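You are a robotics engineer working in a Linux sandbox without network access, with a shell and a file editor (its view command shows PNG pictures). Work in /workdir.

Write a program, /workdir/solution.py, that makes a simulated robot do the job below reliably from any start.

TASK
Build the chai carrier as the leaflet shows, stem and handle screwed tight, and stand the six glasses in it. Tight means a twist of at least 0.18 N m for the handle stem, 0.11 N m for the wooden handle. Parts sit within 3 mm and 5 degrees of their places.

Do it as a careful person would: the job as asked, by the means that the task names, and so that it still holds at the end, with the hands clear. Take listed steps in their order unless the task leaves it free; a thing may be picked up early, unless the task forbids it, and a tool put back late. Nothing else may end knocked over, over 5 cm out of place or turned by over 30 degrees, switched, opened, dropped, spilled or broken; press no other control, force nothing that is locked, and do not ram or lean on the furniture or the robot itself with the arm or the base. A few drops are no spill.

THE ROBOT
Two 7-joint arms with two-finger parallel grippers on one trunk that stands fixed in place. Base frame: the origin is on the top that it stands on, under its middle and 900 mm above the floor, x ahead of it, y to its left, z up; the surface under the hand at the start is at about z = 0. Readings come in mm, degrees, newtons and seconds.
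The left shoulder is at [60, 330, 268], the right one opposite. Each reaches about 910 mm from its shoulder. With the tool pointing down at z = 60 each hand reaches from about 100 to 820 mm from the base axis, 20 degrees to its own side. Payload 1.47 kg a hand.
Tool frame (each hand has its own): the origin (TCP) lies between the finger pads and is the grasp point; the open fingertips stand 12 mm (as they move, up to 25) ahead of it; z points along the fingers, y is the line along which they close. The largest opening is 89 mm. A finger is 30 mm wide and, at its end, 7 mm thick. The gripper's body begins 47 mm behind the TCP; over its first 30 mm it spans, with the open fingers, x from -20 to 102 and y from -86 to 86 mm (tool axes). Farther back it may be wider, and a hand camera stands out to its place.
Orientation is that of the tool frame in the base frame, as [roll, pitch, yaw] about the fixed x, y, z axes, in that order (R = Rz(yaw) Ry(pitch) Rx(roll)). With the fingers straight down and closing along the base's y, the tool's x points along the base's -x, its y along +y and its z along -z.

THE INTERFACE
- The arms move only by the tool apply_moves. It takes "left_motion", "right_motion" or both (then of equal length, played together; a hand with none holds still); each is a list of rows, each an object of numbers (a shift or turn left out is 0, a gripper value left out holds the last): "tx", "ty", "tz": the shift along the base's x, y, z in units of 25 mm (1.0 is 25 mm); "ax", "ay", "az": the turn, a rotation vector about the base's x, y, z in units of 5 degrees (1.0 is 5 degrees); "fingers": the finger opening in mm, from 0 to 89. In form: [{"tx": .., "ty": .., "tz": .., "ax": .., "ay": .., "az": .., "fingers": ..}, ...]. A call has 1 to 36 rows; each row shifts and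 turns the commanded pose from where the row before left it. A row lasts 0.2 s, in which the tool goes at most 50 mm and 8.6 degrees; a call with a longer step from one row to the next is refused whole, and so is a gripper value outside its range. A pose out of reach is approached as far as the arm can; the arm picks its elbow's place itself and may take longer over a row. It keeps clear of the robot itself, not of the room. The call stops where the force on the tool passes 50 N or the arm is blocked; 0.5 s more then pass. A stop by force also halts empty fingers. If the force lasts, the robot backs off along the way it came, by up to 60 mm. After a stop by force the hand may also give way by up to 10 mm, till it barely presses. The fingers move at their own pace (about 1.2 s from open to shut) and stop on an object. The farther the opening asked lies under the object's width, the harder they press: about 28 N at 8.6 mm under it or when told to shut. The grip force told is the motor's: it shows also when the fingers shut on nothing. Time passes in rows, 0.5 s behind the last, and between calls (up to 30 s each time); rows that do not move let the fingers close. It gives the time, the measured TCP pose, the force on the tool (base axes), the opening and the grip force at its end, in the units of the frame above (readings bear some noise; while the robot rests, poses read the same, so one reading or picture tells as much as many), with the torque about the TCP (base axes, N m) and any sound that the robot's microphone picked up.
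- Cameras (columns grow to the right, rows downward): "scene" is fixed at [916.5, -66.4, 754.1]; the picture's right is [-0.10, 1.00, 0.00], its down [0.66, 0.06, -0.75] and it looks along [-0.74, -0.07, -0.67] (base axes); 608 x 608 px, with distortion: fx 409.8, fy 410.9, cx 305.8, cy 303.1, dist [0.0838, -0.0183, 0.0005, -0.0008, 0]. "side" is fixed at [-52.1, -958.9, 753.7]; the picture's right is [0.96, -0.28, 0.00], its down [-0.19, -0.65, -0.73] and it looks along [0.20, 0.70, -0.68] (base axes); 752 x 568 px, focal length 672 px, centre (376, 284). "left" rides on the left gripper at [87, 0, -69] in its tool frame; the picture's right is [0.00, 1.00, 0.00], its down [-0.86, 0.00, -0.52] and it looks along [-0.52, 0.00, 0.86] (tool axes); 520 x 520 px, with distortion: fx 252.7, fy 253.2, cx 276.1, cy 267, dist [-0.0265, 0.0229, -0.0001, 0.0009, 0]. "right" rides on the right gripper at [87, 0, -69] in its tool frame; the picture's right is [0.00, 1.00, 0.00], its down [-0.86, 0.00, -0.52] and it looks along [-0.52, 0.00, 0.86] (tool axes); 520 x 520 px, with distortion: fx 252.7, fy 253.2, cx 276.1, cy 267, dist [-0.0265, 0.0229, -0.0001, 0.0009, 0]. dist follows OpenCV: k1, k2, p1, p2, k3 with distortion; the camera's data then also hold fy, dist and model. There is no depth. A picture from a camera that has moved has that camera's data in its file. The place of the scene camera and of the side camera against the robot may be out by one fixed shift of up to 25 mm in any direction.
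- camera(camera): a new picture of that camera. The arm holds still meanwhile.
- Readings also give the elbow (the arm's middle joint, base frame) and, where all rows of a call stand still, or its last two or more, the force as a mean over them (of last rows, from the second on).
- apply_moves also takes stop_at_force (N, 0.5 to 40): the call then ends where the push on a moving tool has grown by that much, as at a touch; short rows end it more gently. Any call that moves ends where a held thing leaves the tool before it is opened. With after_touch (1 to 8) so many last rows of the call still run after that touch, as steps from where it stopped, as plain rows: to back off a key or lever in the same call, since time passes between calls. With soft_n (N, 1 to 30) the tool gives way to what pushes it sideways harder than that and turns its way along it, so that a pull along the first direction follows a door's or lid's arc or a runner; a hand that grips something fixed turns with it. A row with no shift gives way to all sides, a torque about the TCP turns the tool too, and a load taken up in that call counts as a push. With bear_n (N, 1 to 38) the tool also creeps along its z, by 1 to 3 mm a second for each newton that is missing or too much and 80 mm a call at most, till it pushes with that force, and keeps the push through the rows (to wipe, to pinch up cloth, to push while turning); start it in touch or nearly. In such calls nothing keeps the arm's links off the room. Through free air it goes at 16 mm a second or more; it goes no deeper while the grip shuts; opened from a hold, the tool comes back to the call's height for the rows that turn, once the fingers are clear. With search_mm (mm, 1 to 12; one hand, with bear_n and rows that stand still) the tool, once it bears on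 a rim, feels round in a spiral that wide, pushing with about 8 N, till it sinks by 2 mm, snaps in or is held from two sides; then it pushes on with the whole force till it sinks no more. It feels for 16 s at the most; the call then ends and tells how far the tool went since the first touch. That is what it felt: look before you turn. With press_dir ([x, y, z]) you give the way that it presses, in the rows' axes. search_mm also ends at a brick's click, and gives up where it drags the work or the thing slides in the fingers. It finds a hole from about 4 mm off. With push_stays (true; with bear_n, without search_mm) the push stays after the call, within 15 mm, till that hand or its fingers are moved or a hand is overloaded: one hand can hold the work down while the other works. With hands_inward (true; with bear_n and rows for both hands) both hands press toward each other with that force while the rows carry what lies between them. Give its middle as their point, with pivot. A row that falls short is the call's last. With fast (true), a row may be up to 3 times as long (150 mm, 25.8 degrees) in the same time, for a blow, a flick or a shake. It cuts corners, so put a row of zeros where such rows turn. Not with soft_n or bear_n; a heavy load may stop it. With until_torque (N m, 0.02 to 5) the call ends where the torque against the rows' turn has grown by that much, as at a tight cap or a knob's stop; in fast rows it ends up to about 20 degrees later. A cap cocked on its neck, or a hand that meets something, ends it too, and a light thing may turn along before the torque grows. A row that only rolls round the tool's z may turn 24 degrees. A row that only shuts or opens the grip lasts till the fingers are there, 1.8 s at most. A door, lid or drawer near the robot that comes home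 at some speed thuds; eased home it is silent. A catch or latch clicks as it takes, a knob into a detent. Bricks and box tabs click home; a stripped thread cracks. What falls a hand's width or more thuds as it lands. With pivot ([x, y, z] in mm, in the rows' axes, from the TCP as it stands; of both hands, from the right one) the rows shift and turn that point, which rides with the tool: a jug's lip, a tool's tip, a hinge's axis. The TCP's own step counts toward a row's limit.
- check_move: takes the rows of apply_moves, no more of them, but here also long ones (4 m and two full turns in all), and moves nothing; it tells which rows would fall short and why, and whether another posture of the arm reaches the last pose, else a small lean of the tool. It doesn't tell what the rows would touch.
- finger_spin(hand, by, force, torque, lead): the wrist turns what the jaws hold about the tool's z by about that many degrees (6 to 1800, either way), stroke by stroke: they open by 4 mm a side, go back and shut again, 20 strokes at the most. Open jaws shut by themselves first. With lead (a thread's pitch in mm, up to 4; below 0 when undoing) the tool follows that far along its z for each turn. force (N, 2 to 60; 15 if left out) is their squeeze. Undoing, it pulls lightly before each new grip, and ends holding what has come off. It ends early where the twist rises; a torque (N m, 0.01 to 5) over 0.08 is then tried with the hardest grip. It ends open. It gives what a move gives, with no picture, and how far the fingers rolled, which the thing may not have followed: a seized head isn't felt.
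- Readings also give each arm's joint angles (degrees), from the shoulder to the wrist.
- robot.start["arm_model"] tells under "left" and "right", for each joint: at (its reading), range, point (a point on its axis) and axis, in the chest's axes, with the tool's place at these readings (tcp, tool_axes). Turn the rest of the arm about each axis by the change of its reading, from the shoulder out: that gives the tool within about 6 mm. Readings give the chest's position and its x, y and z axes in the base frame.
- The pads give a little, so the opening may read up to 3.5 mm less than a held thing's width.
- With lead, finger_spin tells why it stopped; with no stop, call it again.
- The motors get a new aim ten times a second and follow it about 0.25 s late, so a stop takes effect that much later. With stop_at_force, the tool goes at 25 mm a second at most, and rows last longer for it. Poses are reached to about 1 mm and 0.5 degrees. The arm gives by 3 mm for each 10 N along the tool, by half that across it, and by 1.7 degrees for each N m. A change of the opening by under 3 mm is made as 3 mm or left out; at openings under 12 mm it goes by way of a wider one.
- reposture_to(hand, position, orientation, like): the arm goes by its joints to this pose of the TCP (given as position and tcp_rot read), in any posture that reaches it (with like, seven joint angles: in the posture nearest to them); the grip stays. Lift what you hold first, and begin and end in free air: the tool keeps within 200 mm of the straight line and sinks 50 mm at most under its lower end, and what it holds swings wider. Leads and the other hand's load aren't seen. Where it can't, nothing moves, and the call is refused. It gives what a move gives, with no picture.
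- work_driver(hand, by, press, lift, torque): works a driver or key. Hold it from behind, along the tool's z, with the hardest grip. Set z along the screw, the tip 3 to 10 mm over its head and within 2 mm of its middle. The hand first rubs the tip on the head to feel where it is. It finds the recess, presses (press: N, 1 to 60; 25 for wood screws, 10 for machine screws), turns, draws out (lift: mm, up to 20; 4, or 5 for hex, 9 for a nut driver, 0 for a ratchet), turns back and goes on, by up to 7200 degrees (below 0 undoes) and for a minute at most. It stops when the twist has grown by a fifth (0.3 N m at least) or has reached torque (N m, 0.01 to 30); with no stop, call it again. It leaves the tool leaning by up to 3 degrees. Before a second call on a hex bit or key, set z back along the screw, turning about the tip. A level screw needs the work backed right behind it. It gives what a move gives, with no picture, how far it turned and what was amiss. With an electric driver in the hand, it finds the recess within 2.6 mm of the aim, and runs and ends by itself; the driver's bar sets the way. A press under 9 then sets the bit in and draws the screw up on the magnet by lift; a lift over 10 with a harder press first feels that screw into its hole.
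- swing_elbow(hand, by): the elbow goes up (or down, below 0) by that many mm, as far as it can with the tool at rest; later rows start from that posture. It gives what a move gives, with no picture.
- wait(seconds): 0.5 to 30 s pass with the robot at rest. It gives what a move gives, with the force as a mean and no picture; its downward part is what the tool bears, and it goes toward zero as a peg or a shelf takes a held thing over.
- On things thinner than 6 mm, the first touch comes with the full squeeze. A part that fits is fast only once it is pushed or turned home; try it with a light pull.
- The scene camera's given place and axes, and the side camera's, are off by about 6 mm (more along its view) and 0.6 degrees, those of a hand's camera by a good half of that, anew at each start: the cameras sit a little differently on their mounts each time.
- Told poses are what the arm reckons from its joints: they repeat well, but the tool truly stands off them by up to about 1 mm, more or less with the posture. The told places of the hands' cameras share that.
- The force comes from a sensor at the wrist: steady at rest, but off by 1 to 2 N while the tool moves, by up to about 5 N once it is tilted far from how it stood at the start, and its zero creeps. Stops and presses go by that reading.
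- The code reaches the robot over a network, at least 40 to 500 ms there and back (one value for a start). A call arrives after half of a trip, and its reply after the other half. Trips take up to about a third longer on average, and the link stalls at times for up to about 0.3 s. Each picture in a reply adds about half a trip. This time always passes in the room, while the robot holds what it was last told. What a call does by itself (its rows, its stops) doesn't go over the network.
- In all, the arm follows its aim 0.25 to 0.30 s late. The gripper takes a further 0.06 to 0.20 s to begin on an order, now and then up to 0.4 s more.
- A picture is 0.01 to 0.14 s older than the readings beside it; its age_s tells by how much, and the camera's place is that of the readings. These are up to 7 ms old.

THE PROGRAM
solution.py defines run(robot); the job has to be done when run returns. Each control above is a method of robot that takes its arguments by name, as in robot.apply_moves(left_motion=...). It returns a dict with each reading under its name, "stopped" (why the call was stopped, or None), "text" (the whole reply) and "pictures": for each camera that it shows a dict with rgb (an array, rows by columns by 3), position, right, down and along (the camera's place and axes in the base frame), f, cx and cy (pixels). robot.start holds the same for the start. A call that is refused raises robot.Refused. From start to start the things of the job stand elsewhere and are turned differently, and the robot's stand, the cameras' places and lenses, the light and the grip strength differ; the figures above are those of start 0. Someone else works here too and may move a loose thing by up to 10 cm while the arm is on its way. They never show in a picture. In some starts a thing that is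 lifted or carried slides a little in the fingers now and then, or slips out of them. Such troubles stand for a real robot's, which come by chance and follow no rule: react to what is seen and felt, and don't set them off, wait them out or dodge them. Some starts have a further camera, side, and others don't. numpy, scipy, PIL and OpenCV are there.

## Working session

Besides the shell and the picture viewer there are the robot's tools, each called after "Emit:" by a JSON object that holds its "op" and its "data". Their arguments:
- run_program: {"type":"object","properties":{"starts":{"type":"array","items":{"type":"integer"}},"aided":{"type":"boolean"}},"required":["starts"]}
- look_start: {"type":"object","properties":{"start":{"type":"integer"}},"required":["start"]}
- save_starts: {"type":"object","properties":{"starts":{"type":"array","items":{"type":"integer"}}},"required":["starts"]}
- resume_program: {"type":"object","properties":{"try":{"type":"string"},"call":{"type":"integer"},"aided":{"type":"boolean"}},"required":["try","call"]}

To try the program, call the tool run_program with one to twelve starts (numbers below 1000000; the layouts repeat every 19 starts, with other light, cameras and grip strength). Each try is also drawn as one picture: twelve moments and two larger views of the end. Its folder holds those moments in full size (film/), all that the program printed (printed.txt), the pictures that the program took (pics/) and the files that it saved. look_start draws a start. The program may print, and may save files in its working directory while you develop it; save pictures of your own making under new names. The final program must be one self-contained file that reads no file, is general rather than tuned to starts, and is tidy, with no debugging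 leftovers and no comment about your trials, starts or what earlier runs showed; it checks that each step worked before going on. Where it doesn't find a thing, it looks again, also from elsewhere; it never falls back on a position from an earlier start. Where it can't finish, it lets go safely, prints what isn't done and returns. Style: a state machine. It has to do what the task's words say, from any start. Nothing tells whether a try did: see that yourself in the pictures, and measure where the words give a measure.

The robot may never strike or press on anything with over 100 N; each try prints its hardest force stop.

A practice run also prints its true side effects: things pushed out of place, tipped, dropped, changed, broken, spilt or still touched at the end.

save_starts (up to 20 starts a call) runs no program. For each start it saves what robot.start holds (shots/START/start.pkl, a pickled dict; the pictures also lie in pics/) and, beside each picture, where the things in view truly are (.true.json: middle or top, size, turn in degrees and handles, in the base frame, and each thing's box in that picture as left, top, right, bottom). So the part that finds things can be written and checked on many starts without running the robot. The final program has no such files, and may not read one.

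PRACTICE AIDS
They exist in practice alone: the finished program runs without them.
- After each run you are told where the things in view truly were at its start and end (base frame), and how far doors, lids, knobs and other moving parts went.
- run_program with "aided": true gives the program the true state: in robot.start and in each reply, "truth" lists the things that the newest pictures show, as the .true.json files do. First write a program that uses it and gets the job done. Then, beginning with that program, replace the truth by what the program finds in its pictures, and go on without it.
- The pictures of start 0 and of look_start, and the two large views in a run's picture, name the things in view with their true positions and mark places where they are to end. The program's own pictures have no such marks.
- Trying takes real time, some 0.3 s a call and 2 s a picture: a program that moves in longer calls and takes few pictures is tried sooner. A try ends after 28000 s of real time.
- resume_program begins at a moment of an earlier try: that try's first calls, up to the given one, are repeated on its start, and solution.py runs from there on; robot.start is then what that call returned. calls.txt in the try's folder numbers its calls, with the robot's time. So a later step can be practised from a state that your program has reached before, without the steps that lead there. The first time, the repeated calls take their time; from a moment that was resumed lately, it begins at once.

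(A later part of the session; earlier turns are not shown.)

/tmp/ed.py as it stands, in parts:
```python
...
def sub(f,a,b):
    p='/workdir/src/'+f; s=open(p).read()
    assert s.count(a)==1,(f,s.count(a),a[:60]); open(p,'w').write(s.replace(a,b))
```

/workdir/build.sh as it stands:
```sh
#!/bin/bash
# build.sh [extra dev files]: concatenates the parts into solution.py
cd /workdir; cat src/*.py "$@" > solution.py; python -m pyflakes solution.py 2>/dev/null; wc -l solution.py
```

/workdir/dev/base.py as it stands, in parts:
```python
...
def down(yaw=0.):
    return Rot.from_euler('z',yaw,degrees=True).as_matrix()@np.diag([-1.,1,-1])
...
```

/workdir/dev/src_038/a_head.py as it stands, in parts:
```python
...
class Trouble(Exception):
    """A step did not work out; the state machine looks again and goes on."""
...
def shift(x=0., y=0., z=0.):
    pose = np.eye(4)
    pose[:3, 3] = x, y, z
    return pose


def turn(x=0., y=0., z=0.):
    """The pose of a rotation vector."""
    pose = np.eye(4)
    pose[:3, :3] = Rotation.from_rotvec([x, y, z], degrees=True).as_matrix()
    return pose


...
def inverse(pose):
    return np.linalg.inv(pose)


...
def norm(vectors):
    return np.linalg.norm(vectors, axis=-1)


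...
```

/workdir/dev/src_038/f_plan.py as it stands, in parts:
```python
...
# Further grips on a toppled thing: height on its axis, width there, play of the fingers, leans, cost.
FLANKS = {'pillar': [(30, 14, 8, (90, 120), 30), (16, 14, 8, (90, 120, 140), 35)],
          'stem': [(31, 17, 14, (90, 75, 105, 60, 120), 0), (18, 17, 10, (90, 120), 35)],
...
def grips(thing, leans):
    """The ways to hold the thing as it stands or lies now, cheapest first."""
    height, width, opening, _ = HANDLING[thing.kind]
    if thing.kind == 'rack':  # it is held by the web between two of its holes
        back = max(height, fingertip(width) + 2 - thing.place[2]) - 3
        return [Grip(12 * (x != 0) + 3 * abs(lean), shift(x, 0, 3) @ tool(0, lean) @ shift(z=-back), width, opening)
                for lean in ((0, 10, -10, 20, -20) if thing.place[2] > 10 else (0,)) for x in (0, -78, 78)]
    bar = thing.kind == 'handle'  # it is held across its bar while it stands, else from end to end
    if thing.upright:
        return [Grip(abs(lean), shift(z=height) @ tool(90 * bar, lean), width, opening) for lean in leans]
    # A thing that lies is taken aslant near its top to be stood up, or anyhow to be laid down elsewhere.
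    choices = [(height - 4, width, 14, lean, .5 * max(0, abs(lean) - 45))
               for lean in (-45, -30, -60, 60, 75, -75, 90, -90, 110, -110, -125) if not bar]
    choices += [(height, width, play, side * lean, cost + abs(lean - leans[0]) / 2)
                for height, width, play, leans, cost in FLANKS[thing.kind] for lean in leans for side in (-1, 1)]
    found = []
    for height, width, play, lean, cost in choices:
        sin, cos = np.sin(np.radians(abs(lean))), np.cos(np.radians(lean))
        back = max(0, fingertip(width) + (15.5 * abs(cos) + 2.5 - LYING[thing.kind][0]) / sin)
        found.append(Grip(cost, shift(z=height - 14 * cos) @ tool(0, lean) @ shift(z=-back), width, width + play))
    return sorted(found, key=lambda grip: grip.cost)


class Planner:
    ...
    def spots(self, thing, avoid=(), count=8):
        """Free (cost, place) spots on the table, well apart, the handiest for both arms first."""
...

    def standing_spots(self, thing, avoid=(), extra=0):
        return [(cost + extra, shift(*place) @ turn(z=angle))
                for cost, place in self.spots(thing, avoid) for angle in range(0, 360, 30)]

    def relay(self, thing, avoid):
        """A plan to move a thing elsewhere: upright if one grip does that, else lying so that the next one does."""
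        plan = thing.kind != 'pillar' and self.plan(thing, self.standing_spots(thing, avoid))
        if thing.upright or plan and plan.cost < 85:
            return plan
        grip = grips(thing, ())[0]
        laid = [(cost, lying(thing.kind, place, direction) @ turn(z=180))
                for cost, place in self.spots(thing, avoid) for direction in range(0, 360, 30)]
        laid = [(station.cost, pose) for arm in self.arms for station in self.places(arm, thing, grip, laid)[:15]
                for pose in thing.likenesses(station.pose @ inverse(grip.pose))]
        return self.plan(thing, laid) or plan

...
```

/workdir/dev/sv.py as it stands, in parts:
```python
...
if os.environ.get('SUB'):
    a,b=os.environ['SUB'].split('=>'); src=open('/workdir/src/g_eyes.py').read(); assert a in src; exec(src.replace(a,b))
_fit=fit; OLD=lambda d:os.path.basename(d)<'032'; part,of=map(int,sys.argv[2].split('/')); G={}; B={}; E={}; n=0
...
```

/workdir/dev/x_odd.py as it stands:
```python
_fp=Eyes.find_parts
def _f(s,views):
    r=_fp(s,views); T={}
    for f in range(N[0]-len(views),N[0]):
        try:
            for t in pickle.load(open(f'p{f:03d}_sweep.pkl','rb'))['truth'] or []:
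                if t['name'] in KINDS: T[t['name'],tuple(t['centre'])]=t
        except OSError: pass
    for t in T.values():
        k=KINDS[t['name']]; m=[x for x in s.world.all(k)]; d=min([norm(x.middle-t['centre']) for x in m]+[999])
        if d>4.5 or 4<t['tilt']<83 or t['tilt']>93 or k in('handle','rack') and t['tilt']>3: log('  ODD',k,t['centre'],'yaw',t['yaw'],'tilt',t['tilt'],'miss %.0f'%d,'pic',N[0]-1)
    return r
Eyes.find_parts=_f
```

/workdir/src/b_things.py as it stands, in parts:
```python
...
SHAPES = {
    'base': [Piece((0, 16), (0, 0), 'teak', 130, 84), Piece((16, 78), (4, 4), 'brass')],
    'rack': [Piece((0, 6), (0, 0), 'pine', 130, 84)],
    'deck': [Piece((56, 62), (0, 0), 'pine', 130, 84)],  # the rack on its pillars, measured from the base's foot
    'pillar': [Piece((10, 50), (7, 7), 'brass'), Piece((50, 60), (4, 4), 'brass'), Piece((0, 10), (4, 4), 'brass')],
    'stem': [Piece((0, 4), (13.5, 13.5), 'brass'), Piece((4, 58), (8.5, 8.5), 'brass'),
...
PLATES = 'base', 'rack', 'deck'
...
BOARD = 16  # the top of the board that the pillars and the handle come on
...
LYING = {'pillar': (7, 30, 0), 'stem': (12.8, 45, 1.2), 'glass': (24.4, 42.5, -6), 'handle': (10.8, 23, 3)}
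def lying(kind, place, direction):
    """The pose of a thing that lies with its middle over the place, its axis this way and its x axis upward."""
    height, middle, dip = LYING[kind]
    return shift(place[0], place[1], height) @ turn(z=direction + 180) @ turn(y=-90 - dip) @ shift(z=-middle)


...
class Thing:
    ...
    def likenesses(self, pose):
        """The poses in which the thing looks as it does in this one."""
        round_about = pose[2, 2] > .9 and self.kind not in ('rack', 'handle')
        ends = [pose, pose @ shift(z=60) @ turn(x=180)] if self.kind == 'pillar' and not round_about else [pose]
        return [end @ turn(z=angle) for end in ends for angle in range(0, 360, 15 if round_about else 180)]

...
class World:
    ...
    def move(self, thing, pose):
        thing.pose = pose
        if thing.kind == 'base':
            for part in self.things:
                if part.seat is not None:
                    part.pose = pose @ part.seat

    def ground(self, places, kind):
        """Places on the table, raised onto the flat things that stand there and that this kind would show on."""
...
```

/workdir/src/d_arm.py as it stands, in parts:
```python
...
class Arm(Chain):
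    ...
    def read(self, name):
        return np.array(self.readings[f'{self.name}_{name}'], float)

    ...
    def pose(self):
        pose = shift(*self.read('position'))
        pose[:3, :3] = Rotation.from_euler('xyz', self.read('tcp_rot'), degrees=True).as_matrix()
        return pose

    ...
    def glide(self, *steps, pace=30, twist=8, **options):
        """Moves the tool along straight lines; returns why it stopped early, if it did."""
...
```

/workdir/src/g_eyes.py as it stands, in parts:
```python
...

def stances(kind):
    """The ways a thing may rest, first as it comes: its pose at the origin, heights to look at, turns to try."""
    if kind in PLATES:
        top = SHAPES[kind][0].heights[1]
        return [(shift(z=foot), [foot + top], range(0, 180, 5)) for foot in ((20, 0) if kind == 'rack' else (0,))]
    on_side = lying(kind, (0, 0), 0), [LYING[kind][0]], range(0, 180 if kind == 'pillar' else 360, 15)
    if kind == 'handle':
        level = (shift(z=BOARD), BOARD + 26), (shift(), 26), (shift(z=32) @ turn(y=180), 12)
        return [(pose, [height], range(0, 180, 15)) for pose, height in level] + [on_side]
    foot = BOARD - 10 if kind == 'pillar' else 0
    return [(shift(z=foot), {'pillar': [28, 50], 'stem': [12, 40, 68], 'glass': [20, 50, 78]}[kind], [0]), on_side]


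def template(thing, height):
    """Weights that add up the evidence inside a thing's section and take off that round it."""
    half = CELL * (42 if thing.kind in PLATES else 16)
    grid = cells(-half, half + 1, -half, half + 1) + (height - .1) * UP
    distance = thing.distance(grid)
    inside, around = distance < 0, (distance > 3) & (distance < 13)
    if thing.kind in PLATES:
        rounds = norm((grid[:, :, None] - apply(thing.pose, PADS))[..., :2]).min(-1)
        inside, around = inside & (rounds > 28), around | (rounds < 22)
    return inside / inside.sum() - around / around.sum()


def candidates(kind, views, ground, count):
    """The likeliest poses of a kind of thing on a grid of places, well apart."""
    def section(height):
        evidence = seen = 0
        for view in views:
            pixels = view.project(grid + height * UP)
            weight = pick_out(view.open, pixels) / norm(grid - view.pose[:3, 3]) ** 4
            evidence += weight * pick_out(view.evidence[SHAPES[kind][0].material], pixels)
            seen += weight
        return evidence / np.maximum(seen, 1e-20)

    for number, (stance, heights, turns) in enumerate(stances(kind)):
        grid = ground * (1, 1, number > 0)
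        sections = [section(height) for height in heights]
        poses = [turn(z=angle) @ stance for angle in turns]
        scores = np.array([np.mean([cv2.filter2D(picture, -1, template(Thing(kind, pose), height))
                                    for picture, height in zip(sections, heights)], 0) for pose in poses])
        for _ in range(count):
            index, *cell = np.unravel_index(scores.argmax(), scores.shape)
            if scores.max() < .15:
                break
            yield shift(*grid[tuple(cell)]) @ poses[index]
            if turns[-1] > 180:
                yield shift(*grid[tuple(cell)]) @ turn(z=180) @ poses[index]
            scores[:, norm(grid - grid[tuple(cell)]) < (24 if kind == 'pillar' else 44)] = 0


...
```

```bash
cd /workdir && cat src/h_hands.py src/i_job.py
```

```text
# ---------------------------------------------------------------- handling the things

PITCH = 1.25  # of both threads
ROUND_ABOUT = [shift(*1.2 * ring * way) for ring in range(5) for way in circle(6 * ring or 1)]
TURNED_ABOUT = [turn(z=angle) for angle in (0, .4, -.4, .8, -.8)] + ROUND_ABOUT[1:7]
# How far above its seat each part meets a hole or a stud, and how it feels its way in there.
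ENTRIES = {'pillar': [(10, ROUND_ABOUT)], 'rack': [(22, ROUND_ABOUT), (10, TURNED_ABOUT)],
           'stem': [(16, ROUND_ABOUT)], 'handle': [(12, ROUND_ABOUT)]}


class Hands:
    """Picking, placing, inserting and screwing, each checked by sight or by feel."""

    def __init__(self, world, eyes, planner):
        self.world, self.eyes, self.planner = world, eyes, planner

    def hover(self, arm, stations):
        """Brings the hand over the first of the stations that the arm can go down to."""
        arm.other.park()
        for station in stations[:6]:
            with suppress(Refusal):
                arm.travel(station.posture, station.hover)
                if arm.reaches(station.pose):
                    return station
            arm.barred.append(station.posture)
        raise Trouble(f'the {arm.name} hand cannot get there')

    def approach(self, arm, thing, stations, short=0):
        """Looks at a thing from above a station and comes down, or so far short; returns that pose as now seen."""
        station = self.hover(arm, stations)
        on_thing = inverse(thing.pose) @ station.pose
        view = self.eyes.look(arm)
        seen = self.eyes.follow([view], thing)
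        if seen is None:
            raise Trouble(f'the {thing.kind} is not where it was')
        self.world.move(thing, seen)
        if self.eyes.newcomers(view, thing.place):
            raise Trouble(f'a glass has been moved next to the {thing.kind}')
        pose = seen @ on_thing
        if (arm.glide(shift(z=station.hover[2, 3] - pose[2, 3]) @ pose, shift(z=42) @ pose)
                or arm.glide(shift(z=short) @ pose, pace=5, stop_at_force=7)):
            arm.barred.append(station.posture)
            raise Trouble(f'the hand is stopped on its way down to the {thing.kind}')
        return pose

    def grasp(self, thing, plan):
        arm, grip = plan.arm, plan.grip
        arm.move(grip.opening)
        pose = self.approach(arm, thing, plan.picks)
        x, _, z = (inverse(arm.pose) @ pose)[:3, 3]
        arm.move(0 if grip.width < 20 else grip.width - 10)
        if abs(arm.opening - grip.width) > 5:
            raise Trouble(f'the fingers have no proper grip on the {thing.kind}')
        arm.load, arm.grip, arm.hold = thing, grip, shift(x, 0, z) @ inverse(grip.pose)

    def pick(self, thing, plan):
        arm = plan.arm
        self.grasp(thing, plan)
        thing.seat = None
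        clear = arm.berth(thing) @ arm.aim
        arm.move(shift(z=3) @ arm.aim, shift(z=4) @ clear, shift(z=20) @ clear, pace=6)
        arm.rise(HANDLING[thing.kind].hover)

    def carry(self, arm, targets, onto=None):
        """Brings the load over the best of the (cost, pose) targets, on the table or on a thing; returns that pose."""
        for _ in range(4):
            frame = onto.pose if onto else np.eye(4)
            stations = self.planner.places(arm, arm.load, arm.grip._replace(pose=inverse(arm.hold)),
                                           [(cost, frame @ pose) for cost, pose in targets])
            target = self.hover(arm, stations).pose @ arm.hold
            if not arm.holds():
                raise Trouble(f'the {arm.load.kind} has left the fingers')
            if arm.load.kind == 'rack':  # it fills the camera's view
                return inverse(frame) @ target
            view = self.eyes.look(arm)
            if onto and not self.eyes.follow_carrier([view]):
                raise Trouble('the carrier is not where it was')
            if not self.eyes.newcomers(view, target[:3, 3]):
                return inverse(frame) @ target
        raise Trouble(f'no place stays free for the {arm.load.kind}')

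    def release(self, arm, pose, seat=None):
        thing = arm.load
        arm.load, thing.seat = None, seat
        self.world.move(thing, pose)
        arm.move(arm.grip.opening, shift(z=24) @ arm.aim, pace=8)
        arm.rise(HANDLING[thing.kind].hover)

    def lower(self, arm, pose):
        """Lowers the load till it touches; returns how far the hand then is above its place for the pose."""
        down = pose @ inverse(arm.hold)
        arm.move(shift(z=arm.aim[2, 3] - down[2, 3]) @ down, shift(z=min(48, arm.aim[2, 3] - down[2, 3])) @ down)
        arm.glide(shift(z=8) @ down, pace=5, stop_at_force=3) or arm.glide(shift(z=-6) @ down, pace=2, stop_at_force=3)
        height = (arm.pose - down)[2, 3]
        if not arm.holds():
            raise Trouble(f'the {arm.load.kind} has left the fingers')
        if height > 24:
            raise Trouble(f'the {arm.load.kind} met something on its way down')
        return height

    def set_down(self, arm, pose, seat=None):
        self.lower(arm, pose)
        self.release(arm, pose, seat)

    def retake(self, arm, thing, pose):
        """Takes a thing that was just set down at a pose again, in the same grip, and lifts it a little."""
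        down = pose @ inverse(arm.hold)
        arm.move(shift(z=42) @ down)
        arm.move(down, pace=5, stop_at_force=7)
        arm.move(arm.grip.width - 10)
        arm.load = thing
        arm.move(shift(z=8) @ down, pace=4)

    def gauge(self, arm, pose):
        """Touches the load down beside the pose at which it enters, to learn how far it has slid in the fingers."""
        if arm.load.kind == 'rack':
            self.eyes.inspect(arm)
        slid = self.lower(arm, shift(*9 * arm.aim[:3, 1]) @ pose)
        if slid < -5:
            raise Trouble(f'the {arm.load.kind} finds nothing beneath it')
        arm.hold = shift(*-slid * arm.aim[2, :3]) @ arm.hold
        arm.move(shift(z=3) @ arm.aim)

    def enter(self, arm, pose, depth, offsets):
        """Pecks round about where the load goes in, so far above its pose; returns that pose as felt, or None."""
        force, torque = arm.force, arm.torque

        def touches():
            return arm.push - force[2] > 3 or norm(arm.torque - torque) > .15

        for offset in offsets:
            entry = shift(z=depth) @ pose @ offset @ inverse(arm.hold)
            arm.move(shift(z=2.5) @ entry, shift(z=-3) @ entry, pace=1.5)
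            for _ in range(4):  # a load that has sunk a little is on a bevel, which pushes it the right way
                aside = (arm.force - force)[:2]
                if touches() and (arm.pose - entry)[2, 3] < -1.1 and norm(aside) > 1:
                    arm.move(shift(*.6 * aside / norm(aside)) @ arm.aim)
            if not touches():
                return shift(z=3 - depth) @ arm.aim @ arm.hold
            arm.move(shift(z=5.5) @ arm.aim)
            if touches():
                break
        return None

    def insert(self, arm, pose):
        """Enters the load stage by stage, and anew with a wider search if that fails; returns its pose as felt."""
        stages = ENTRIES[arm.load.kind]
        for pecks in 19, 37, 61:
            self.gauge(arm, shift(z=stages[0][0]) @ pose)
            felt = pose
            for depth, offsets in stages:
                felt = None if felt is None else self.enter(arm, felt, depth, offsets[:pecks])
            if felt is not None:
                return felt
            arm.move(shift(z=40) @ arm.aim, pace=8)
        raise Trouble(f'the {arm.load.kind} does not go in')

    def push_home(self, arm, pose, seat=None):
        free = arm.push
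        arm.move(shift(z=-.8) @ pose @ inverse(arm.hold), pace=3)
        if arm.push - free > 12:
            raise Trouble(f'the {arm.load.kind} sticks on its way in')
        self.release(arm, pose, seat)

    def meet_thread(self, arm, pose):
        """Lets the load down its stud to where the thread begins, with a wiggle in case it catches on the way."""
        for _ in range(2):
            arm.glide(pose @ inverse(arm.hold), pace=1, stop_at_force=4)
            pressed = shift(z=-1.5) @ arm.aim
            arm.move(pressed, pressed @ turn(z=4), pressed)

    def put_back(self, arm):
        """Puts the load down where it came from or, if that has failed, on a free spot."""
        thing = arm.load
        arm.rise(HANDLING[thing.kind].hover, pace=10)
        targets = [] if thing.kind in PLATES else self.planner.standing_spots(thing, extra=200)
        if not (targets and thing.taken_back):
            targets += [(0, pose) for pose in thing.likenesses(arm.berth(thing) @ thing.pose)]
        thing.taken_back = True
        pose = self.carry(arm, targets)
        if thing.kind == 'pillar' and thing.upright and norm(pose[:3, 3] - thing.place) < 1:
            self.push_home(arm, self.insert(arm, pose))
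        else:
            self.set_down(arm, pose)

    def roll_out(self, thing):
        """Rolls or drags a toppled thing a little way into the open, under the closed fingertips."""
        arm, stations, way = self.planner.roll(thing)
        arm.move(0)
        pose = self.approach(arm, thing, stations, short=12)
        lead = (apply(pose, fingertip(0) * UP[None])[0] - thing.middle) @ way
        stroke, share = (48, 1) if thing.kind == 'handle' else (26 - 2 * lead, .5)
        arm.glide(shift(z=-8) @ pose, pace=3, stop_at_force=3)
        arm.move(shift(z=-1) @ arm.aim)
        arm.glide(shift(*stroke * way) @ arm.aim, pace=4, stop_at_force=12)
        arm.rise(180, pace=15)
        thing.pose = shift(*share * stroke * way) @ thing.pose

    def set_aside(self, thing, avoid=()):
        """Moves a thing to a handier spot, or else what is in the way of that."""
        for _ in range(3):
            plan = thing.kind not in ('base', 'rack') and self.planner.relay(thing, avoid)
            if plan:
                self.pick(thing, plan)
                self.set_down(plan.arm, self.carry(plan.arm, plan.targets))
                return
            hindrance = thing.kind not in ('base', 'rack') and self.planner.hindrance(thing, self.planner.relay, avoid)
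            if not hindrance:
                break
            thing, avoid = hindrance[0], [*avoid, *hindrance[1]]
        if thing.upright:
            raise Trouble(f'no grip moves the {thing.kind}')
        self.roll_out(thing)

    def make_room(self, thing, targets, leans):
        """Helps a thing that can't be taken to its targets as matters stand."""
        self.set_aside(*self.planner.hindrance(thing, self.planner.plan, targets, leans) or [thing])

    def slide_base(self, pose):
        """Takes the base by its stud and moves it just above the table."""
        base = self.world.one('base')
        targets = [(0, pose) for pose in base.likenesses(pose)]
        plan = self.planner.plan(base, targets)
        if not plan:
            return self.make_room(base, targets, LEANS)
        arm, move = plan.arm, pose @ inverse(base.pose)
        self.grasp(base, plan)
        try:
            arm.move(shift(z=6) @ arm.aim, pace=3)
            arm.move(move @ arm.aim, pace=10)
            arm.glide(shift(z=-9) @ arm.aim, pace=2, stop_at_force=5)
        finally:
            self.release(arm, pose)

    def screw(self, arm):
        """Turns the part in the fingers down its thread, stroke by stroke, till the twist says that it is tight."""
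        part, base = arm.load, self.world.one('base')
        bar, wanted = part.kind == 'handle', 1.4 * TWISTS[part.kind]
        axis, free, resumed = arm.aim[:2, 3], arm.torque[2], part.turned != 0

        def centred():
            return shift(*axis, arm.aim[2, 3]) @ tool(heading(-arm.aim[:, 0]))

        def roll(angle, twist, **options):
            before = arm.pose
            stopped = arm.glide(*rolled(arm.aim, angle, PITCH), twist=twist, **options)
            angle = (heading(before[:, 0]) - heading(arm.pose[:, 0]) + 30) % 360 - 30
            part.turned += angle
            part.seat = part.seat @ turn(z=-angle)
            part.pose = base.pose @ part.seat
            return stopped

        for _ in range(24):
            stroke = min(arm.roll_room(1) - 30, 180 if bar else 270)
            brisk = part.turned + stroke < 3 * 360 and not resumed
            if stroke > 0 and roll(stroke, 20 if brisk else 8, until_torque=.52 * wanted + .02 * bar):
                for _ in range(10):
                    roll(3, 1)
                    if arm.torque[2] - free > wanted:
                        if part.turned < 2.5 * 360:
                            raise Trouble(f'the {part.kind} jams before it is down')
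                        part.tight = True
                        return
            top = shift(z=32 * bar) @ centred()
            back = rolled(top, -180 if bar else -min(arm.roll_room(-1), 285))
            arm.move(arm.grip.opening, centred(), top, *back, shift(z=-32 * bar) @ back[-1], twist=23)
            free = arm.torque[2]
            arm.move(arm.grip.width - 10)
            if not arm.holds():
                raise Trouble(f'the fingers have lost the {part.kind}')
        raise Trouble(f'the {part.kind} does not get tight')


# ---------------------------------------------------------------- the job

class Job:
    """The state machine. Each state does one piece of work and names the next state."""

    MOST_TROUBLES = 14
    MOST_STEPS = 90

    def __init__(self, robot):
        self.world, readings = World(), dict(robot.start)
        self.arms = right, left = [Arm(robot, name, readings, self.world) for name in ('right', 'left')]
        right.other, left.other = left, right
        self.eyes = Eyes(robot, self.world, self.arms)
        self.planner = Planner(self.world, self.arms)
        self.hands = Hands(self.world, self.eyes, self.planner)
        self.troubles = []

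    def run(self):
        state = self.survey
        for _ in range(self.MOST_STEPS):
            try:
                state = state()
            except Trouble as trouble:
                self.troubles.append(str(trouble))
                state = self.recover
            if state is None:
                return
            if len(self.troubles) > self.MOST_TROUBLES:
                break
        self.give_up()

    # Helpers

    def next_step(self):
        kind = self.world.due()
        if kind in TWISTS and self.world.built(kind):
            return self.screw_tight
        return {'pillar': self.fit_part, 'rack': self.fit_part, 'stem': self.start_thread, 'glass': self.stand_glass,
                'handle': self.start_thread, None: self.verify}[kind]

    def view_from(self, arm, choices):
        """A view from the cheapest of the (cost, pose) choices that the arm reaches, as a list of one or none."""
        costs, poses = zip(*choices)
        stations = arm.stations(poses, np.array(costs), arm.bulk(89), [], 0)
        return [self.eyes.look(arm)] if stations and self.hands.hover(arm, stations) else []

    def sweep(self, arm, x):
        """Views of the arm's side of the table from high up."""
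        return [view for y in ((380, 170, -40) if arm.shoulder[1] > 0 else (-540, -330, -110))
                for view in self.view_from(arm, [(cost, shift(x, y, 380) @ tool(yaw, lean)) for cost, yaw, lean in
                                                 ((0, 0, 15), (5, 20, 15), (5, -20, 15), (10, 180, 22))])]

    def circle_base(self, arm):
        """Three views of the base with the hand turned all round."""
        x, y, _ = self.world.one('base').place
        over = shift(np.clip(x, 250, 330), np.clip(y, arm.shoulder[1] - 510, arm.shoulder[1] + 510), 240)
        stations = arm.stations([over @ tool(yaw) for yaw in range(0, 360, 15)], 0, arm.bulk(89), [], 0)
        wound = 120 * np.sign(arm.shoulder[1])
        self.hands.hover(arm, sorted(stations, key=lambda station: station.cost + .3 * abs(station.posture[6] - wound)))
        views, step = [self.eyes.look(arm)], min(arm.roll_room(1) / 2, 120)
        for _ in range(2):
            arm.move(*rolled(arm.aim, step), twist=23)
            views.append(self.eyes.look(arm))
        return views

    def fetch(self, kind, seats, leans=LEANS):
        """Brings a loose part over one of the seats: the arm and that seat, or None if it had to make room first."""
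        base = self.world.one('base')
        # The nearest part first, but those that lie flat on the table last.
        parts = sorted(self.world.loose(kind), key=lambda part: (part.middle[2] < BOARD, norm(part.place - base.place)))
        if not parts:
            raise Trouble(f'no loose {kind} was found')
        seats = [(0, pose) for seat in seats for pose in parts[0].likenesses(seat)]
        targets = [(0, base.pose @ seat) for _, seat in seats]
        ready = [part for part in parts if part.upright or kind == 'pillar']
        for part in ready:
            plan = self.planner.plan(part, targets, leans)
            if plan:
                if kind == 'rack':
                    self.hands.hover(plan.arm, plan.places)
                    self.confirm([self.eyes.look(plan.arm)])
                self.hands.pick(part, plan)
                return plan.arm, self.hands.carry(plan.arm, seats, base)
        if ready:
            self.hands.make_room(ready[0], targets, leans)
        else:
            self.hands.set_aside(parts[0])
        return None

    def confirm(self, views, *parts):
        """Checks that the carrier is in its place and the parts in their seats; returns how far off each one is."""
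        if not self.eyes.follow_carrier(views):
            raise Trouble('the carrier is not where it was')
        offsets = [self.eyes.offset(views, part) for part in parts]
        for part, offset in zip(parts, offsets):
            if offset is None:
                part.seat = None
                raise Trouble(f'the {part.kind} does not show in its seat')
        return offsets

    # States

    def survey(self):
        """Looks the table over with both hands, again from elsewhere if something is missing."""
        views = []
        for x in 330, 230:
            for arm in self.arms[::-1]:
                views += self.sweep(arm, x)
                self.eyes.find_carrier(views)
                if arm not in self.eyes.calibrated and self.world.all('base'):
                    views += self.circle_base(arm)
                    self.eyes.calibrate(arm, views)
            if len(self.eyes.calibrated) == 2 and self.eyes.find_parts(views):
                break
        return self.next_step() if self.world.built('pillar') else self.clear_site

    def clear_site(self):
        """Sees to it that all seats on the base are in reach, and stands the stem up while there is room for that."""
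        pose, in_way = self.planner.site()
        lying_stems = [stem for stem in self.world.loose('stem') if not stem.upright]
        if in_way:
            self.hands.set_aside(in_way[0], [Thing('base', pose)])
        elif not np.allclose(pose, self.world.one('base').pose, atol=.01):
            self.hands.slide_base(pose)
        elif lying_stems:
            self.hands.set_aside(lying_stems[0])
        else:
            return self.next_step()
        return self.clear_site

    def fit_part(self):
        """Sets a pillar in its hole, or the rack on the pillars once they show upright from all round."""
        kind = self.world.due()
        if kind == 'rack':
            self.confirm(self.circle_base(self.arms[0]), *self.world.built('pillar'))
        brought = self.fetch(kind, self.world.open_seats(kind))
        if brought:
            arm, seat = brought
            part = arm.load
            self.hands.push_home(arm, self.hands.insert(arm, self.world.one('base').pose @ seat), seat)
            self.confirm([self.eyes.look(arm)], part)
        return self.next_step()

    def start_thread(self):
        """Sets the stem or the handle on its stud, so that the handle will end along the carrier."""
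        kind = self.world.due()
        brought = self.fetch(kind, [seat @ turn(z=81) for seat in self.world.open_seats(kind)], leans=(0,))
        if brought:
            arm, seat = brought
            pose = self.hands.insert(arm, self.world.one('base').pose @ seat)
            self.hands.meet_thread(arm, pose)
            arm.load.seat = seat
            self.world.move(arm.load, pose)
            if norm((arm.hold @ arm.grip.pose)[:3, 3]) > 4:
                self.hands.release(arm, shift(z=5) @ pose, seat)
        return self.next_step()

    def screw_tight(self):
        part = self.world.one(self.world.due())
        arm = next((arm for arm in self.arms if arm.load is part), None)
        if arm is None:
            plan = self.planner.plan(part, [(0, pose) for pose in part.likenesses(part.pose)], leans=(0,))
            if not plan:
                raise Trouble(f'no grip turns the {part.kind}')
            self.hands.grasp(part, plan)
            arm = plan.arm
        try:
            self.hands.screw(arm)
        finally:
            self.hands.release(arm, part.pose, part.seat)
        return self.next_step()

    def stand_glass(self):
        """Stands a glass in the rack, and sets it down anew while it shows off the middle of its hole."""
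        seats = self.world.open_seats('glass')
        middle = [seat for seat in seats if seat[0, 3] == 0]
        brought = self.fetch('glass', middle or seats)
        if brought:
            arm, seat = brought
            glass, pose = arm.load, self.world.one('base').pose @ seat
            for last in False, False, True:
                self.hands.set_down(arm, pose, seat)
                offset, = self.confirm([self.eyes.look(arm)], glass)
                if last or norm(offset) < 1.5:
                    break
                self.hands.retake(arm, glass, pose)
                pose = shift(*-offset) @ pose
        return self.next_step()

    def verify(self):
        """Looks the finished carrier over and takes the hands away."""
        self.confirm([view for arm in self.arms for view in self.sweep(arm, 330)], *self.world.built('glass'))
        for arm in self.arms:
            arm.park()
        print('The chai carrier is built and the six glasses stand in it.')

    def recover(self):
        """Frees and raises the hands after a trouble."""
        for arm in self.arms:
            if arm.load and arm.holds() and arm.load.seat is None:
                self.hands.put_back(arm)
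            arm.load = None
            if arm.aim[2, 3] < 200:
                arm.glide(min(arm.opening + 10, 89), shift(z=24) @ arm.aim, pace=8)
            with suppress(Trouble):
                arm.rise(240)
        return self.survey

    def give_up(self):
        """Lets go of what the hands hold, on whatever is below, and tells what is left."""
        for arm in self.arms:
            try:
                if arm.load:
                    arm.glide(shift(z=10 - arm.aim[2, 3]) @ arm.aim, pace=5, stop_at_force=4)
                    arm.glide(arm.grip.opening)
                    arm.load = None
                arm.rise(250, pace=15)
            except Trouble as trouble:
                self.troubles.append(str(trouble))
        left = [f'{kind} ({len(self.world.open_seats(kind))})' for kind in SEATS if self.world.open_seats(kind)]
        left += [f'tightening the {kind}' for kind in TWISTS if not any(part.tight for part in self.world.built(kind))]
        print('Not done:', ', '.join(left) or 'parking the arms')
        print('Last troubles:', '; '.join(self.troubles[-3:]))


def run(robot):
    Job(robot).run()
```

```bash
cd /workdir && cat > /tmp/e1.py <<'EOF'
exec(open('/tmp/ed.py').read())
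sub('f_plan.py', "(16, 14, 8, (90, 120, 140), 35)]", "(21, 14, 8, (90, 120), 35)]")
sub('f_plan.py', "    choices = [(height - 4, width, 14, lean, .5 * max(0, abs(lean) - 45))\n",
 "    choices = [(height - (16 if thing.kind == 'pillar' else 4), width, 14, lean, .5 * max(0, abs(lean) - 45))\n")
sub('f_plan.py', """    def standing_spots(self, thing, avoid=(), extra=0):
        return [(cost + extra, shift(*place) @ turn(z=angle))
                for cost, place in self.spots(thing, avoid) for angle in range(0, 360, 30)]
""", """    def standing_spots(self, thing, avoid=()):
        return [(cost, shift(*place) @ turn(z=angle))
                for cost, place in self.spots(thing, avoid) for angle in range(0, 360, 30)]

    def lying_spots(self, thing, avoid=()):
        return [(cost, lying(thing.kind, place, direction))
                for cost, place in self.spots(thing, avoid) for direction in range(0, 360, 30)]
""")
sub('f_plan.py', """        laid = [(cost, lying(thing.kind, place, direction) @ turn(z=180))
                for cost, place in self.spots(thing, avoid) for direction in range(0, 360, 30)]
""", """        laid = [(cost, pose @ turn(z=180)) for cost, pose in self.lying_spots(thing, avoid)]
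""")
sub('h_hands.py', """        targets = [] if thing.kind in PLATES else self.planner.standing_spots(thing, extra=200)
""", """        spots = [] if thing.kind in PLATES else self.planner.standing_spots(thing)
        if spots and not thing.upright:
            spots += [(cost + 50, like) for cost, pose in self.planner.lying_spots(thing)
                      for like in thing.likenesses(pose)]
        targets = [(cost + 200, pose) for cost, pose in spots]
""")
sub('h_hands.py', """        down = pose @ inverse(arm.hold)
        arm.move(shift(z=arm.aim[2, 3] - down[2, 3]) @ down, shift(z=min(48, arm.aim[2, 3] - down[2, 3])) @ down)
""", """        down, posture = pose @ inverse(arm.hold), arm.posture
        above = arm.aim[2, 3] - down[2, 3]
        if arm.glide(shift(z=above) @ down, shift(z=min(48, above)) @ down):
            arm.barred.append(posture)
            raise Trouble(f'the {arm.name} hand is stopped on its way down')
""")
sub('g_eyes.py', """    foot = BOARD - 10 if kind == 'pillar' else 0
    return [(shift(z=foot), {'pillar': [28, 50], 'stem': [12, 40, 68], 'glass': [20, 50, 78]}[kind], [0]), on_side]
""", """    if kind == 'pillar':
        return [(shift(z=BOARD - 10), [28, 50], [0]), on_side, (shift(), [22, 44], [0])]
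    return [(shift(), {'stem': [12, 40, 68], 'glass': [20, 50, 78]}[kind], [0]), on_side]
""")
sub('g_eyes.py', "    if thing.upright:\n        core", "    if thing.upright and thing.kind != 'pillar':\n        core")
EOF
python /tmp/e1.py && cat dev/sv.py && cat dev/x_onbase.py && ls -d runs/* 2>/dev/null | tail -5; ls
```

```text
# replays the surveys of logged runs: sv.py 'GLOB' PART/OF ; prints problems and the margins between true and false sightings
exec(open('/workdir/dev/off.py').read())
if os.environ.get('SUB'):
    a,b=os.environ['SUB'].split('=>'); src=open('/workdir/src/g_eyes.py').read(); assert a in src; exec(src.replace(a,b))
_fit=fit; OLD=lambda d:os.path.basename(d)<'032'; part,of=map(int,sys.argv[2].split('/')); G={}; B={}; E={}; n=0
for d in sorted(glob.glob('/workdir/runs/'+sys.argv[1]))[part::of]:
    fs=sorted(glob.glob(d+'/p*.pkl')); groups=[]; cur=[]
    if not fs or 'sweep' not in fs[0]: continue
    for f in fs:
        if 'sweep' in f or 'circle' in f:
            cur.append(f)
            if len(cur)==(6 if groups else 12): groups.append(cur); cur=[]
        else: cur=[]
    seen=set()
    for g in groups:
        ps=[pickle.load(open(f,'rb')) for f in g]; arms={n:FakeArm(n) for n in('right','left')}
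        if not any(p['truth'] for p in ps) or (len(g)>6 and sum('circle' in f for f in g)!=6): break
        arms['right'].trunk=[Thing('mast',shift())]+[Thing('column',shift(60,s*330)) for s in(-1,1)]
        last=ps[-1]
        for p in ps: arms[p['arm']].mount=p['mount']
        w=World()
        for k,pose,seat in last['world']:
            t=Thing(k,pose); t.seat=seat; t.tight=True
            if k=='handle' and OLD(d): t.pose=pose@turn(z=90)
            w.things.append(t)
        if not w.all('base') or w.built('handle'): continue
        vs=[mkview(p,arms) for p in ps]; e=Eyes(None,w,list(arms.values())); t0=time.time()
        T={(KINDS[t['name']],tuple(t['centre'])):t for p in ps for t in p['truth'] or [] if t['name'] in KINDS}
        key=tuple(sorted(T))
        if key in seen: continue
        seen.add(key); n+=1
        if len(g)>6:
            try: e.calibrate(arms['left'],vs); e.calibrate(arms['right'],vs)
            except Trouble as t: print(d[-12:],t); break
        e.find_carrier(vs); S=[]
        def fit(*a,**k): s=_fit(*a,**k); S.append((Thing(a[0].kind,s.pose),s,k or len(a)>3)); return s
        ok=e.find_parts(vs); fit=_fit; out=[]
        miss=lambda t:min([norm(t.middle-u['centre']) for (k,_),u in T.items() if k==t.kind]+[999])
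        for t in w.things:
            if t.kind in COUNTS and t.seat is None and miss(t)<999:
                if miss(t)>5: out.append('%s%s miss %.0f'%(t.kind,t.middle.round(),miss(t)))
                else: E.setdefault(t.kind,[]).append(miss(t)); G.setdefault(t.kind,[]).append(max([s.score for u,s,_ in S if u.kind==t.kind and norm(u.middle-t.middle)<.01]+[0]))
        for t,s,other in S:
            if not other and t.kind in COUNTS and s.seen>.6 and 8<miss(t)<999 and not collides(t,[u for u in w.things if u.kind==t.kind]): B.setdefault(t.kind,[]).append(s.score)
        if out or not ok: print(d[-12:],g[0][-14:-10],ok,out,flush=True)
print(n,'surveys')
for k in G: print(k,'err %.1f/%.1f'%(np.mean(E[k]),max(E[k])),'good',np.percentile(G[k],[0,5,50]).round(2).tolist(),'bad',np.sort(B.get(k,[0]))[-3:].round(2).tolist())
# ---- fault injection: lets pillars fall onto the base
_carry=Hands.carry; ST={'n':0}
def _cy(s,arm,targets,onto=None):
    r=_carry(s,arm,targets,onto)
    if 'rng' not in ST:
        R=arm.robot.start; ST['rng']=np.random.default_rng(int(abs(R['left_position'][0]*977+R['left_position'][1]*131+R['right_position'][0]*53))); ST['at']=ST['rng'].choice(5,2,replace=False)
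    rng=ST['rng']
    if onto and arm.load.kind=='pillar':
        ST['n']+=1
        if ST['n']-1 in ST['at']:
            corner=r[:3,3]; p=onto.pose@shift(*(corner*(rng.uniform(.25,.8),rng.uniform(.1,.7),0)+(0,0,16+rng.uniform(8,30))))
            now=arm.aim@arm.hold; before=arm.aim; d=p[:3,3]-now[:3,3]
            arm.move(shift(d[0],d[1],0)@before,shift(*d)@before); v=turn(z=rng.uniform(0,360))[:3,0]*10; c=arm.aim[:3,3]
            arm.glide(shift(*c)@turn(*v)@shift(*-c)@arm.aim); log('DROP pillar over',p[:3,3]); arm.load=None; arm.glide(44); arm.glide(shift(d[0],d[1],0)@before)
            raise Trouble('injected drop')
    return r
Hands.carry=_cy
def _n(s):
    if s.arms[0].readings['clock']>1300 or s.world.built('rack'): return None
    return _next(s)
Job.next_step=_n
runs/041_start235
runs/041_start236
runs/041_start237
runs/041_start238
runs/041_start239
build.sh
dev
pics
runs
shots
solution.py
src
start0
tools_truth.py
```

```bash
cd /workdir && cat > /tmp/e1.py <<'EOF'
exec(open('/tmp/ed.py').read())
sub('h_hands.py', """        if thing.kind == 'pillar' and thing.upright and norm(pose[:3, 3] - thing.place) < 1:
""", """        if thing.kind == 'pillar' and thing.upright and 3 < pose[2, 3] < 9:  # its foot was in a hole
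""")
EOF
python /tmp/e1.py; ./build.sh; export OMP_NUM_THREADS=1 OPENBLAS_NUM_THREADS=1; (timeout 560 python dev/sv.py '0[34][0-9]_*' 0/2 > /tmp/sv0.txt 2>&1 &) ; timeout 560 python dev/sv.py '0[34][0-9]_*' 1/2 > /tmp/sv1.txt 2>&1; sleep 5; cut -c1-200 /tmp/sv0.txt /tmp/sv1.txt
```

```text
1709 solution.py
031_start110 p049 False []
031_start110 p059 False []
031_start117 p000 True ['pillar[ 431. -183.   30.] miss 7']
031_start123 p000 True ['pillar[ 435. -425.   30.] miss 10', 'pillar[ 435. -466.   30.] miss 10', 'pillar[ 435. -507.   30.] miss 11', 'pillar[ 434. -382.   30.] miss 8']
031_start123 p015 True ['pillar[ 430. -380.   30.] miss 6']
035_start205 p000 True ['pillar[ 432. -323.   30.] miss 7', 'pillar[ 432. -363.   30.] miss 7', 'pillar[ 432. -284.   30.] miss 8']
041_start233 p000 True ['pillar[ 432. -181.   30.] miss 7']
82 surveys
base err 0.7/2.3 good [0.0, 0.0, 0.0] bad [0]
rack err 1.1/2.5 good [0.58, 0.61, 0.66] bad [0.38, 0.38, 0.38]
handle err 1.4/4.9 good [0.36, 0.66, 0.74] bad [0.34, 0.34, 0.5]
stem err 1.0/2.1 good [0.44, 0.46, 0.64] bad [0.35, 0.36, 0.37]
pillar err 0.9/2.3 good [0.51, 0.54, 0.66] bad [0.36, 0.37, 0.49]
glass err 1.1/3.1 good [0.23, 0.35, 0.43] bad [0.19, 0.24, 0.24]
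031_start122 p000 True ['pillar[ 432. -382.   30.] miss 7', 'pillar[ 432. -422.   30.] miss 7']
034_start123 p000 True ['pillar[ 430. -422.   30.] miss 7']
036_start205 p000 True ['pillar[ 432. -323.   30.] miss 7', 'pillar[ 432. -284.   30.] miss 8', 'pillar[ 432. -363.   30.] miss 8']
036_start213 p000 True ['pillar[ 430. -323.   30.] miss 7']
94 surveys
base err 0.9/1.7 good [0.0, 0.0, 0.0] bad [0]
rack err 1.2/2.5 good [0.58, 0.6, 0.66] bad [0.38, 0.38, 0.39]
handle err 1.3/3.2 good [0.62, 0.68, 0.74] bad [0.31, 0.33, 0.34]
stem err 1.0/2.1 good [0.46, 0.48, 0.64] bad [0.34, 0.34, 0.37]
pillar err 1.3/2.8 good [0.54, 0.58, 0.66] bad [0.36, 0.37, 0.45]
glass err 1.3/2.8 good [0.26, 0.35, 0.43] bad [0.12, 0.12, 0.15]
```

```bash
cd /workdir && cat > /tmp/e1.py <<'EOF'
exec(open('/tmp/ed.py').read())
s=open('/workdir/src/g_eyes.py').read()
a=s.index('def stances(kind):'); b=s.index('def template(')
s=s[:a]+'''def stances(kind):
    """The ways a thing may rest: its pose at the origin, heights to look at, turns to try, whether on any ground."""
    if kind in PLATES:
        top = SHAPES[kind][0].heights[1]
        return [(shift(z=foot), [foot + top], range(0, 180, 5), not foot)
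                for foot in ((20, 0) if kind == 'rack' else (0,))]
    on_side = lying(kind, (0, 0), 0), [LYING[kind][0]], range(0, 180 if kind == 'pillar' else 360, 15), True
    if kind == 'handle':
        level = (shift(z=BOARD), BOARD + 26, False), (shift(), 26, True), (shift(z=32) @ turn(y=180), 12, True)
        return [(pose, [height], range(0, 180, 15), anywhere) for pose, height, anywhere in level] + [on_side]
    if kind == 'pillar':  # in a hole, or on top of the board or the base
        return [(shift(z=foot), [foot + 22, foot + 44], [0], False) for foot in (BOARD - 10, BOARD)] + [on_side]
    return [(shift(), {'stem': [12, 40, 68], 'glass': [20, 50, 78]}[kind], [0], False), on_side]


'''+s[b:]
open('/workdir/src/g_eyes.py','w').write(s)
sub('g_eyes.py', """    for number, (stance, heights, turns) in enumerate(stances(kind)):
        grid = ground * (1, 1, number > 0)
""", """    for stance, heights, turns, anywhere in stances(kind):
        grid = ground * (1, 1, anywhere)
""")
EOF
python /tmp/e1.py; ./build.sh; export OMP_NUM_THREADS=1 OPENBLAS_NUM_THREADS=1; (timeout 560 python dev/sv.py '0[34][0-9]_*' 0/2 > /tmp/sv0.txt 2>&1 &) ; timeout 560 python dev/sv.py '0[34][0-9]_*' 1/2 > /tmp/sv1.txt 2>&1; sleep 5; cut -c1-200 /tmp/sv0.txt /tmp/sv1.txt
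```

```text
1710 solution.py
031_start110 p049 False []
031_start110 p059 False []
031_start123 p000 True ['pillar[ 449. -451.    7.] miss 36']
82 surveys
base err 0.7/2.3 good [0.0, 0.0, 0.0] bad [0]
rack err 1.1/2.5 good [0.58, 0.61, 0.66] bad [0.38, 0.38, 0.38]
handle err 1.4/4.9 good [0.36, 0.66, 0.74] bad [0.34, 0.34, 0.5]
stem err 1.0/2.1 good [0.44, 0.46, 0.64] bad [0.35, 0.36, 0.37]
pillar err 0.9/3.6 good [0.51, 0.54, 0.66] bad [0.37, 0.42, 0.49]
glass err 1.1/3.1 good [0.23, 0.35, 0.43] bad [0.19, 0.24, 0.24]
94 surveys
base err 0.9/1.7 good [0.0, 0.0, 0.0] bad [0]
rack err 1.2/2.5 good [0.58, 0.6, 0.66] bad [0.38, 0.38, 0.39]
handle err 1.3/3.2 good [0.62, 0.68, 0.74] bad [0.31, 0.33, 0.34]
stem err 1.0/2.1 good [0.46, 0.48, 0.64] bad [0.34, 0.34, 0.37]
pillar err 1.3/2.8 good [0.54, 0.58, 0.66] bad [0.36, 0.36, 0.37]
glass err 1.3/2.8 good [0.26, 0.35, 0.43] bad [0.12, 0.12, 0.15]
```

```bash
cd /workdir && export OMP_NUM_THREADS=1 OPENBLAS_NUM_THREADS=1; SUB="for foot in (BOARD - 10, BOARD)=>for foot in (BOARD - 10,)" python dev/sv.py '031_start123' 0/1 | cut -c1-200; cat dev/off.py | head -30
```

```text
031_start123 p000 True ['pillar[ 449. -451.    7.] miss 36']
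5 surveys
base err 0.5/0.7 good [0.0, 0.0, 0.0] bad [0]
rack err 0.8/0.8 good [0.62, 0.62, 0.65] bad [0.25, 0.28, 0.33]
handle err 1.7/3.4 good [0.67, 0.69, 0.77] bad [0.18, 0.21, 0.5]
stem err 1.4/1.6 good [0.6, 0.6, 0.63] bad [0.05, 0.26, 0.27]
pillar err 1.8/3.6 good [0.58, 0.59, 0.63] bad [0.21, 0.37]
glass err 1.7/3.1 good [0.37, 0.38, 0.45] bad [0.04, 0.04, 0.06]
# offline harness: loads the source parts and makes views from saved pictures
import glob,pickle,time,sys,os
exec(''.join(open(f).read() for f in sorted(glob.glob('/workdir/src/*.py'))))
np.set_printoptions(precision=1,suppress=True,linewidth=190)
KINDS={'carrier base':'base','glass rack':'rack','brass pillar':'pillar','chai glass':'glass','handle stem':'stem','wooden handle':'handle'}
HALF={'base':39,'rack':3,'pillar':30,'glass':42.5,'handle':16,'stem':45}
def true_pose(t):
    k=KINDS[t['name']]; c=np.array(t['centre'],float)
    if t['tilt']>60 and k in('stem','pillar','glass'): return lying(k,c,t['yaw'])
    if k=='handle': return shift(*c)@turn(z=t['yaw']+90)@shift(z=-16)
    return shift(*c)@turn(z=t['yaw'])@shift(z=-HALF[k])
class FakeArm:
    def __init__(s,n): s.name=n; s.mount=np.eye(4); s.load=None
def mkview(p,arms):
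    a=arms[p['arm']]; a.pose=p['tool']; a.opening=p['w']; a.load=p['load'] and Thing(p['load'],np.eye(4)); a.hold=p['hold']
    v=View(p,a); v.p=p; v.truth=[Thing(KINDS[t['name']],true_pose(t)) for t in p['truth'] or [] if t['name'] in KINDS]; return v
def load(d,pat='p*.pkl'):
    out=[]
    for f in sorted(glob.glob(d+'/'+pat)):
        p=pickle.load(open(f,'rb')); p['tag']=os.path.basename(f)[5:-4]; p['file']=f; out.append(p)
    return out
def draw(v,things,img=None,s=2,held=False,col=(255,0,255)):
    im=cv2.resize(v.p['rgb'] if img is None else np.dstack([(img*255).astype(np.uint8)]*3),None,fx=s,fy=s,interpolation=cv2.INTER_CUBIC)
    for t in things:
        for q in v.edges(t,0,held)[1]:
            x,y=np.round((q+.5)*s-.5).astype(int); im[y:y+1+(s>2),x:x+1+(s>2)]=col
    return im
def save(ims,n=3,f='/tmp/m.png'):
    ims=list(ims)
    while len(ims)%n: ims.append(np.zeros_like(ims[0]))
```

```bash
cd /workdir && export OMP_NUM_THREADS=1 OPENBLAS_NUM_THREADS=1; SUB="        found = {}=>        if kind=='pillar': print([(Thing(kind,s.pose).middle.round().tolist(),round(s.score,2),round(s.seen,2)) for s in sightings if s.score>.2])
        found = {}" python dev/sv.py '031_start123' 0/1 | head -2 | cut -c1-900;  SUB=" and thing.kind != 'pillar':=>:" python dev/sv.py '031_start123' 0/1 | head -2
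```

```text
[([432.0, -381.0, 36.0], np.float64(0.48), np.float64(1.0)), ([432.0, -419.0, 36.0], np.float64(0.64), np.float64(1.0)), ([432.0, -460.0, 36.0], np.float64(0.61), np.float64(1.0)), ([433.0, -500.0, 36.0], np.float64(0.58), np.float64(1.0)), ([430.0, -380.0, 46.0], np.float64(0.33), np.float64(1.0)), ([432.0, -498.0, 46.0], np.float64(0.42), np.float64(1.0)), ([431.0, -417.0, 46.0], np.float64(0.43), np.float64(1.0)), ([431.0, -458.0, 46.0], np.float64(0.38), np.float64(1.0)), ([449.0, -451.0, 7.0], np.float64(0.49), np.float64(1.0)), ([447.0, -404.0, 7.0], np.float64(0.37), np.float64(1.0)), ([452.0, -565.0, 7.0], np.float64(0.21), np.float64(1.0))]
031_start123 p000 True ['pillar[ 449. -451.    7.] miss 36']
031_start123 p000 True ['pillar[ 449. -451.    7.] miss 36']
5 surveysException ignored on flushing sys.stdout:
BrokenPipeError: [Errno 32] Broken pipe
```

```bash
cd /workdir && ./build.sh dev/x_log.py dev/x_odd.py dev/x_onbase.py && python -c "import ast;ast.parse(open('solution.py').read())" && awk 'length>120{print FILENAME": "FNR}' src/*.py; cat dev/tr.sh
```

```text
1825 solution.py
#!/bin/bash
# tr.sh RUN: the events of each start
for d in $(ls -d /workdir/runs/$1_* | sort -V); do echo "== $(basename $d)"; grep "RESULT\|TROUBLE\|NEWCOMER\|EVENT\|END\|ORACLE\|SLID\|PECKS\|MISSED\|screwed\|set_aside\|roll_out\|DROP\|retake\|ODD\|slide_base\|put_back\|parts False" $d/log.txt | cut -c1-${2:-150}; echo "   refusals: $(grep -c REFUSED $d/log.txt)"; done
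```

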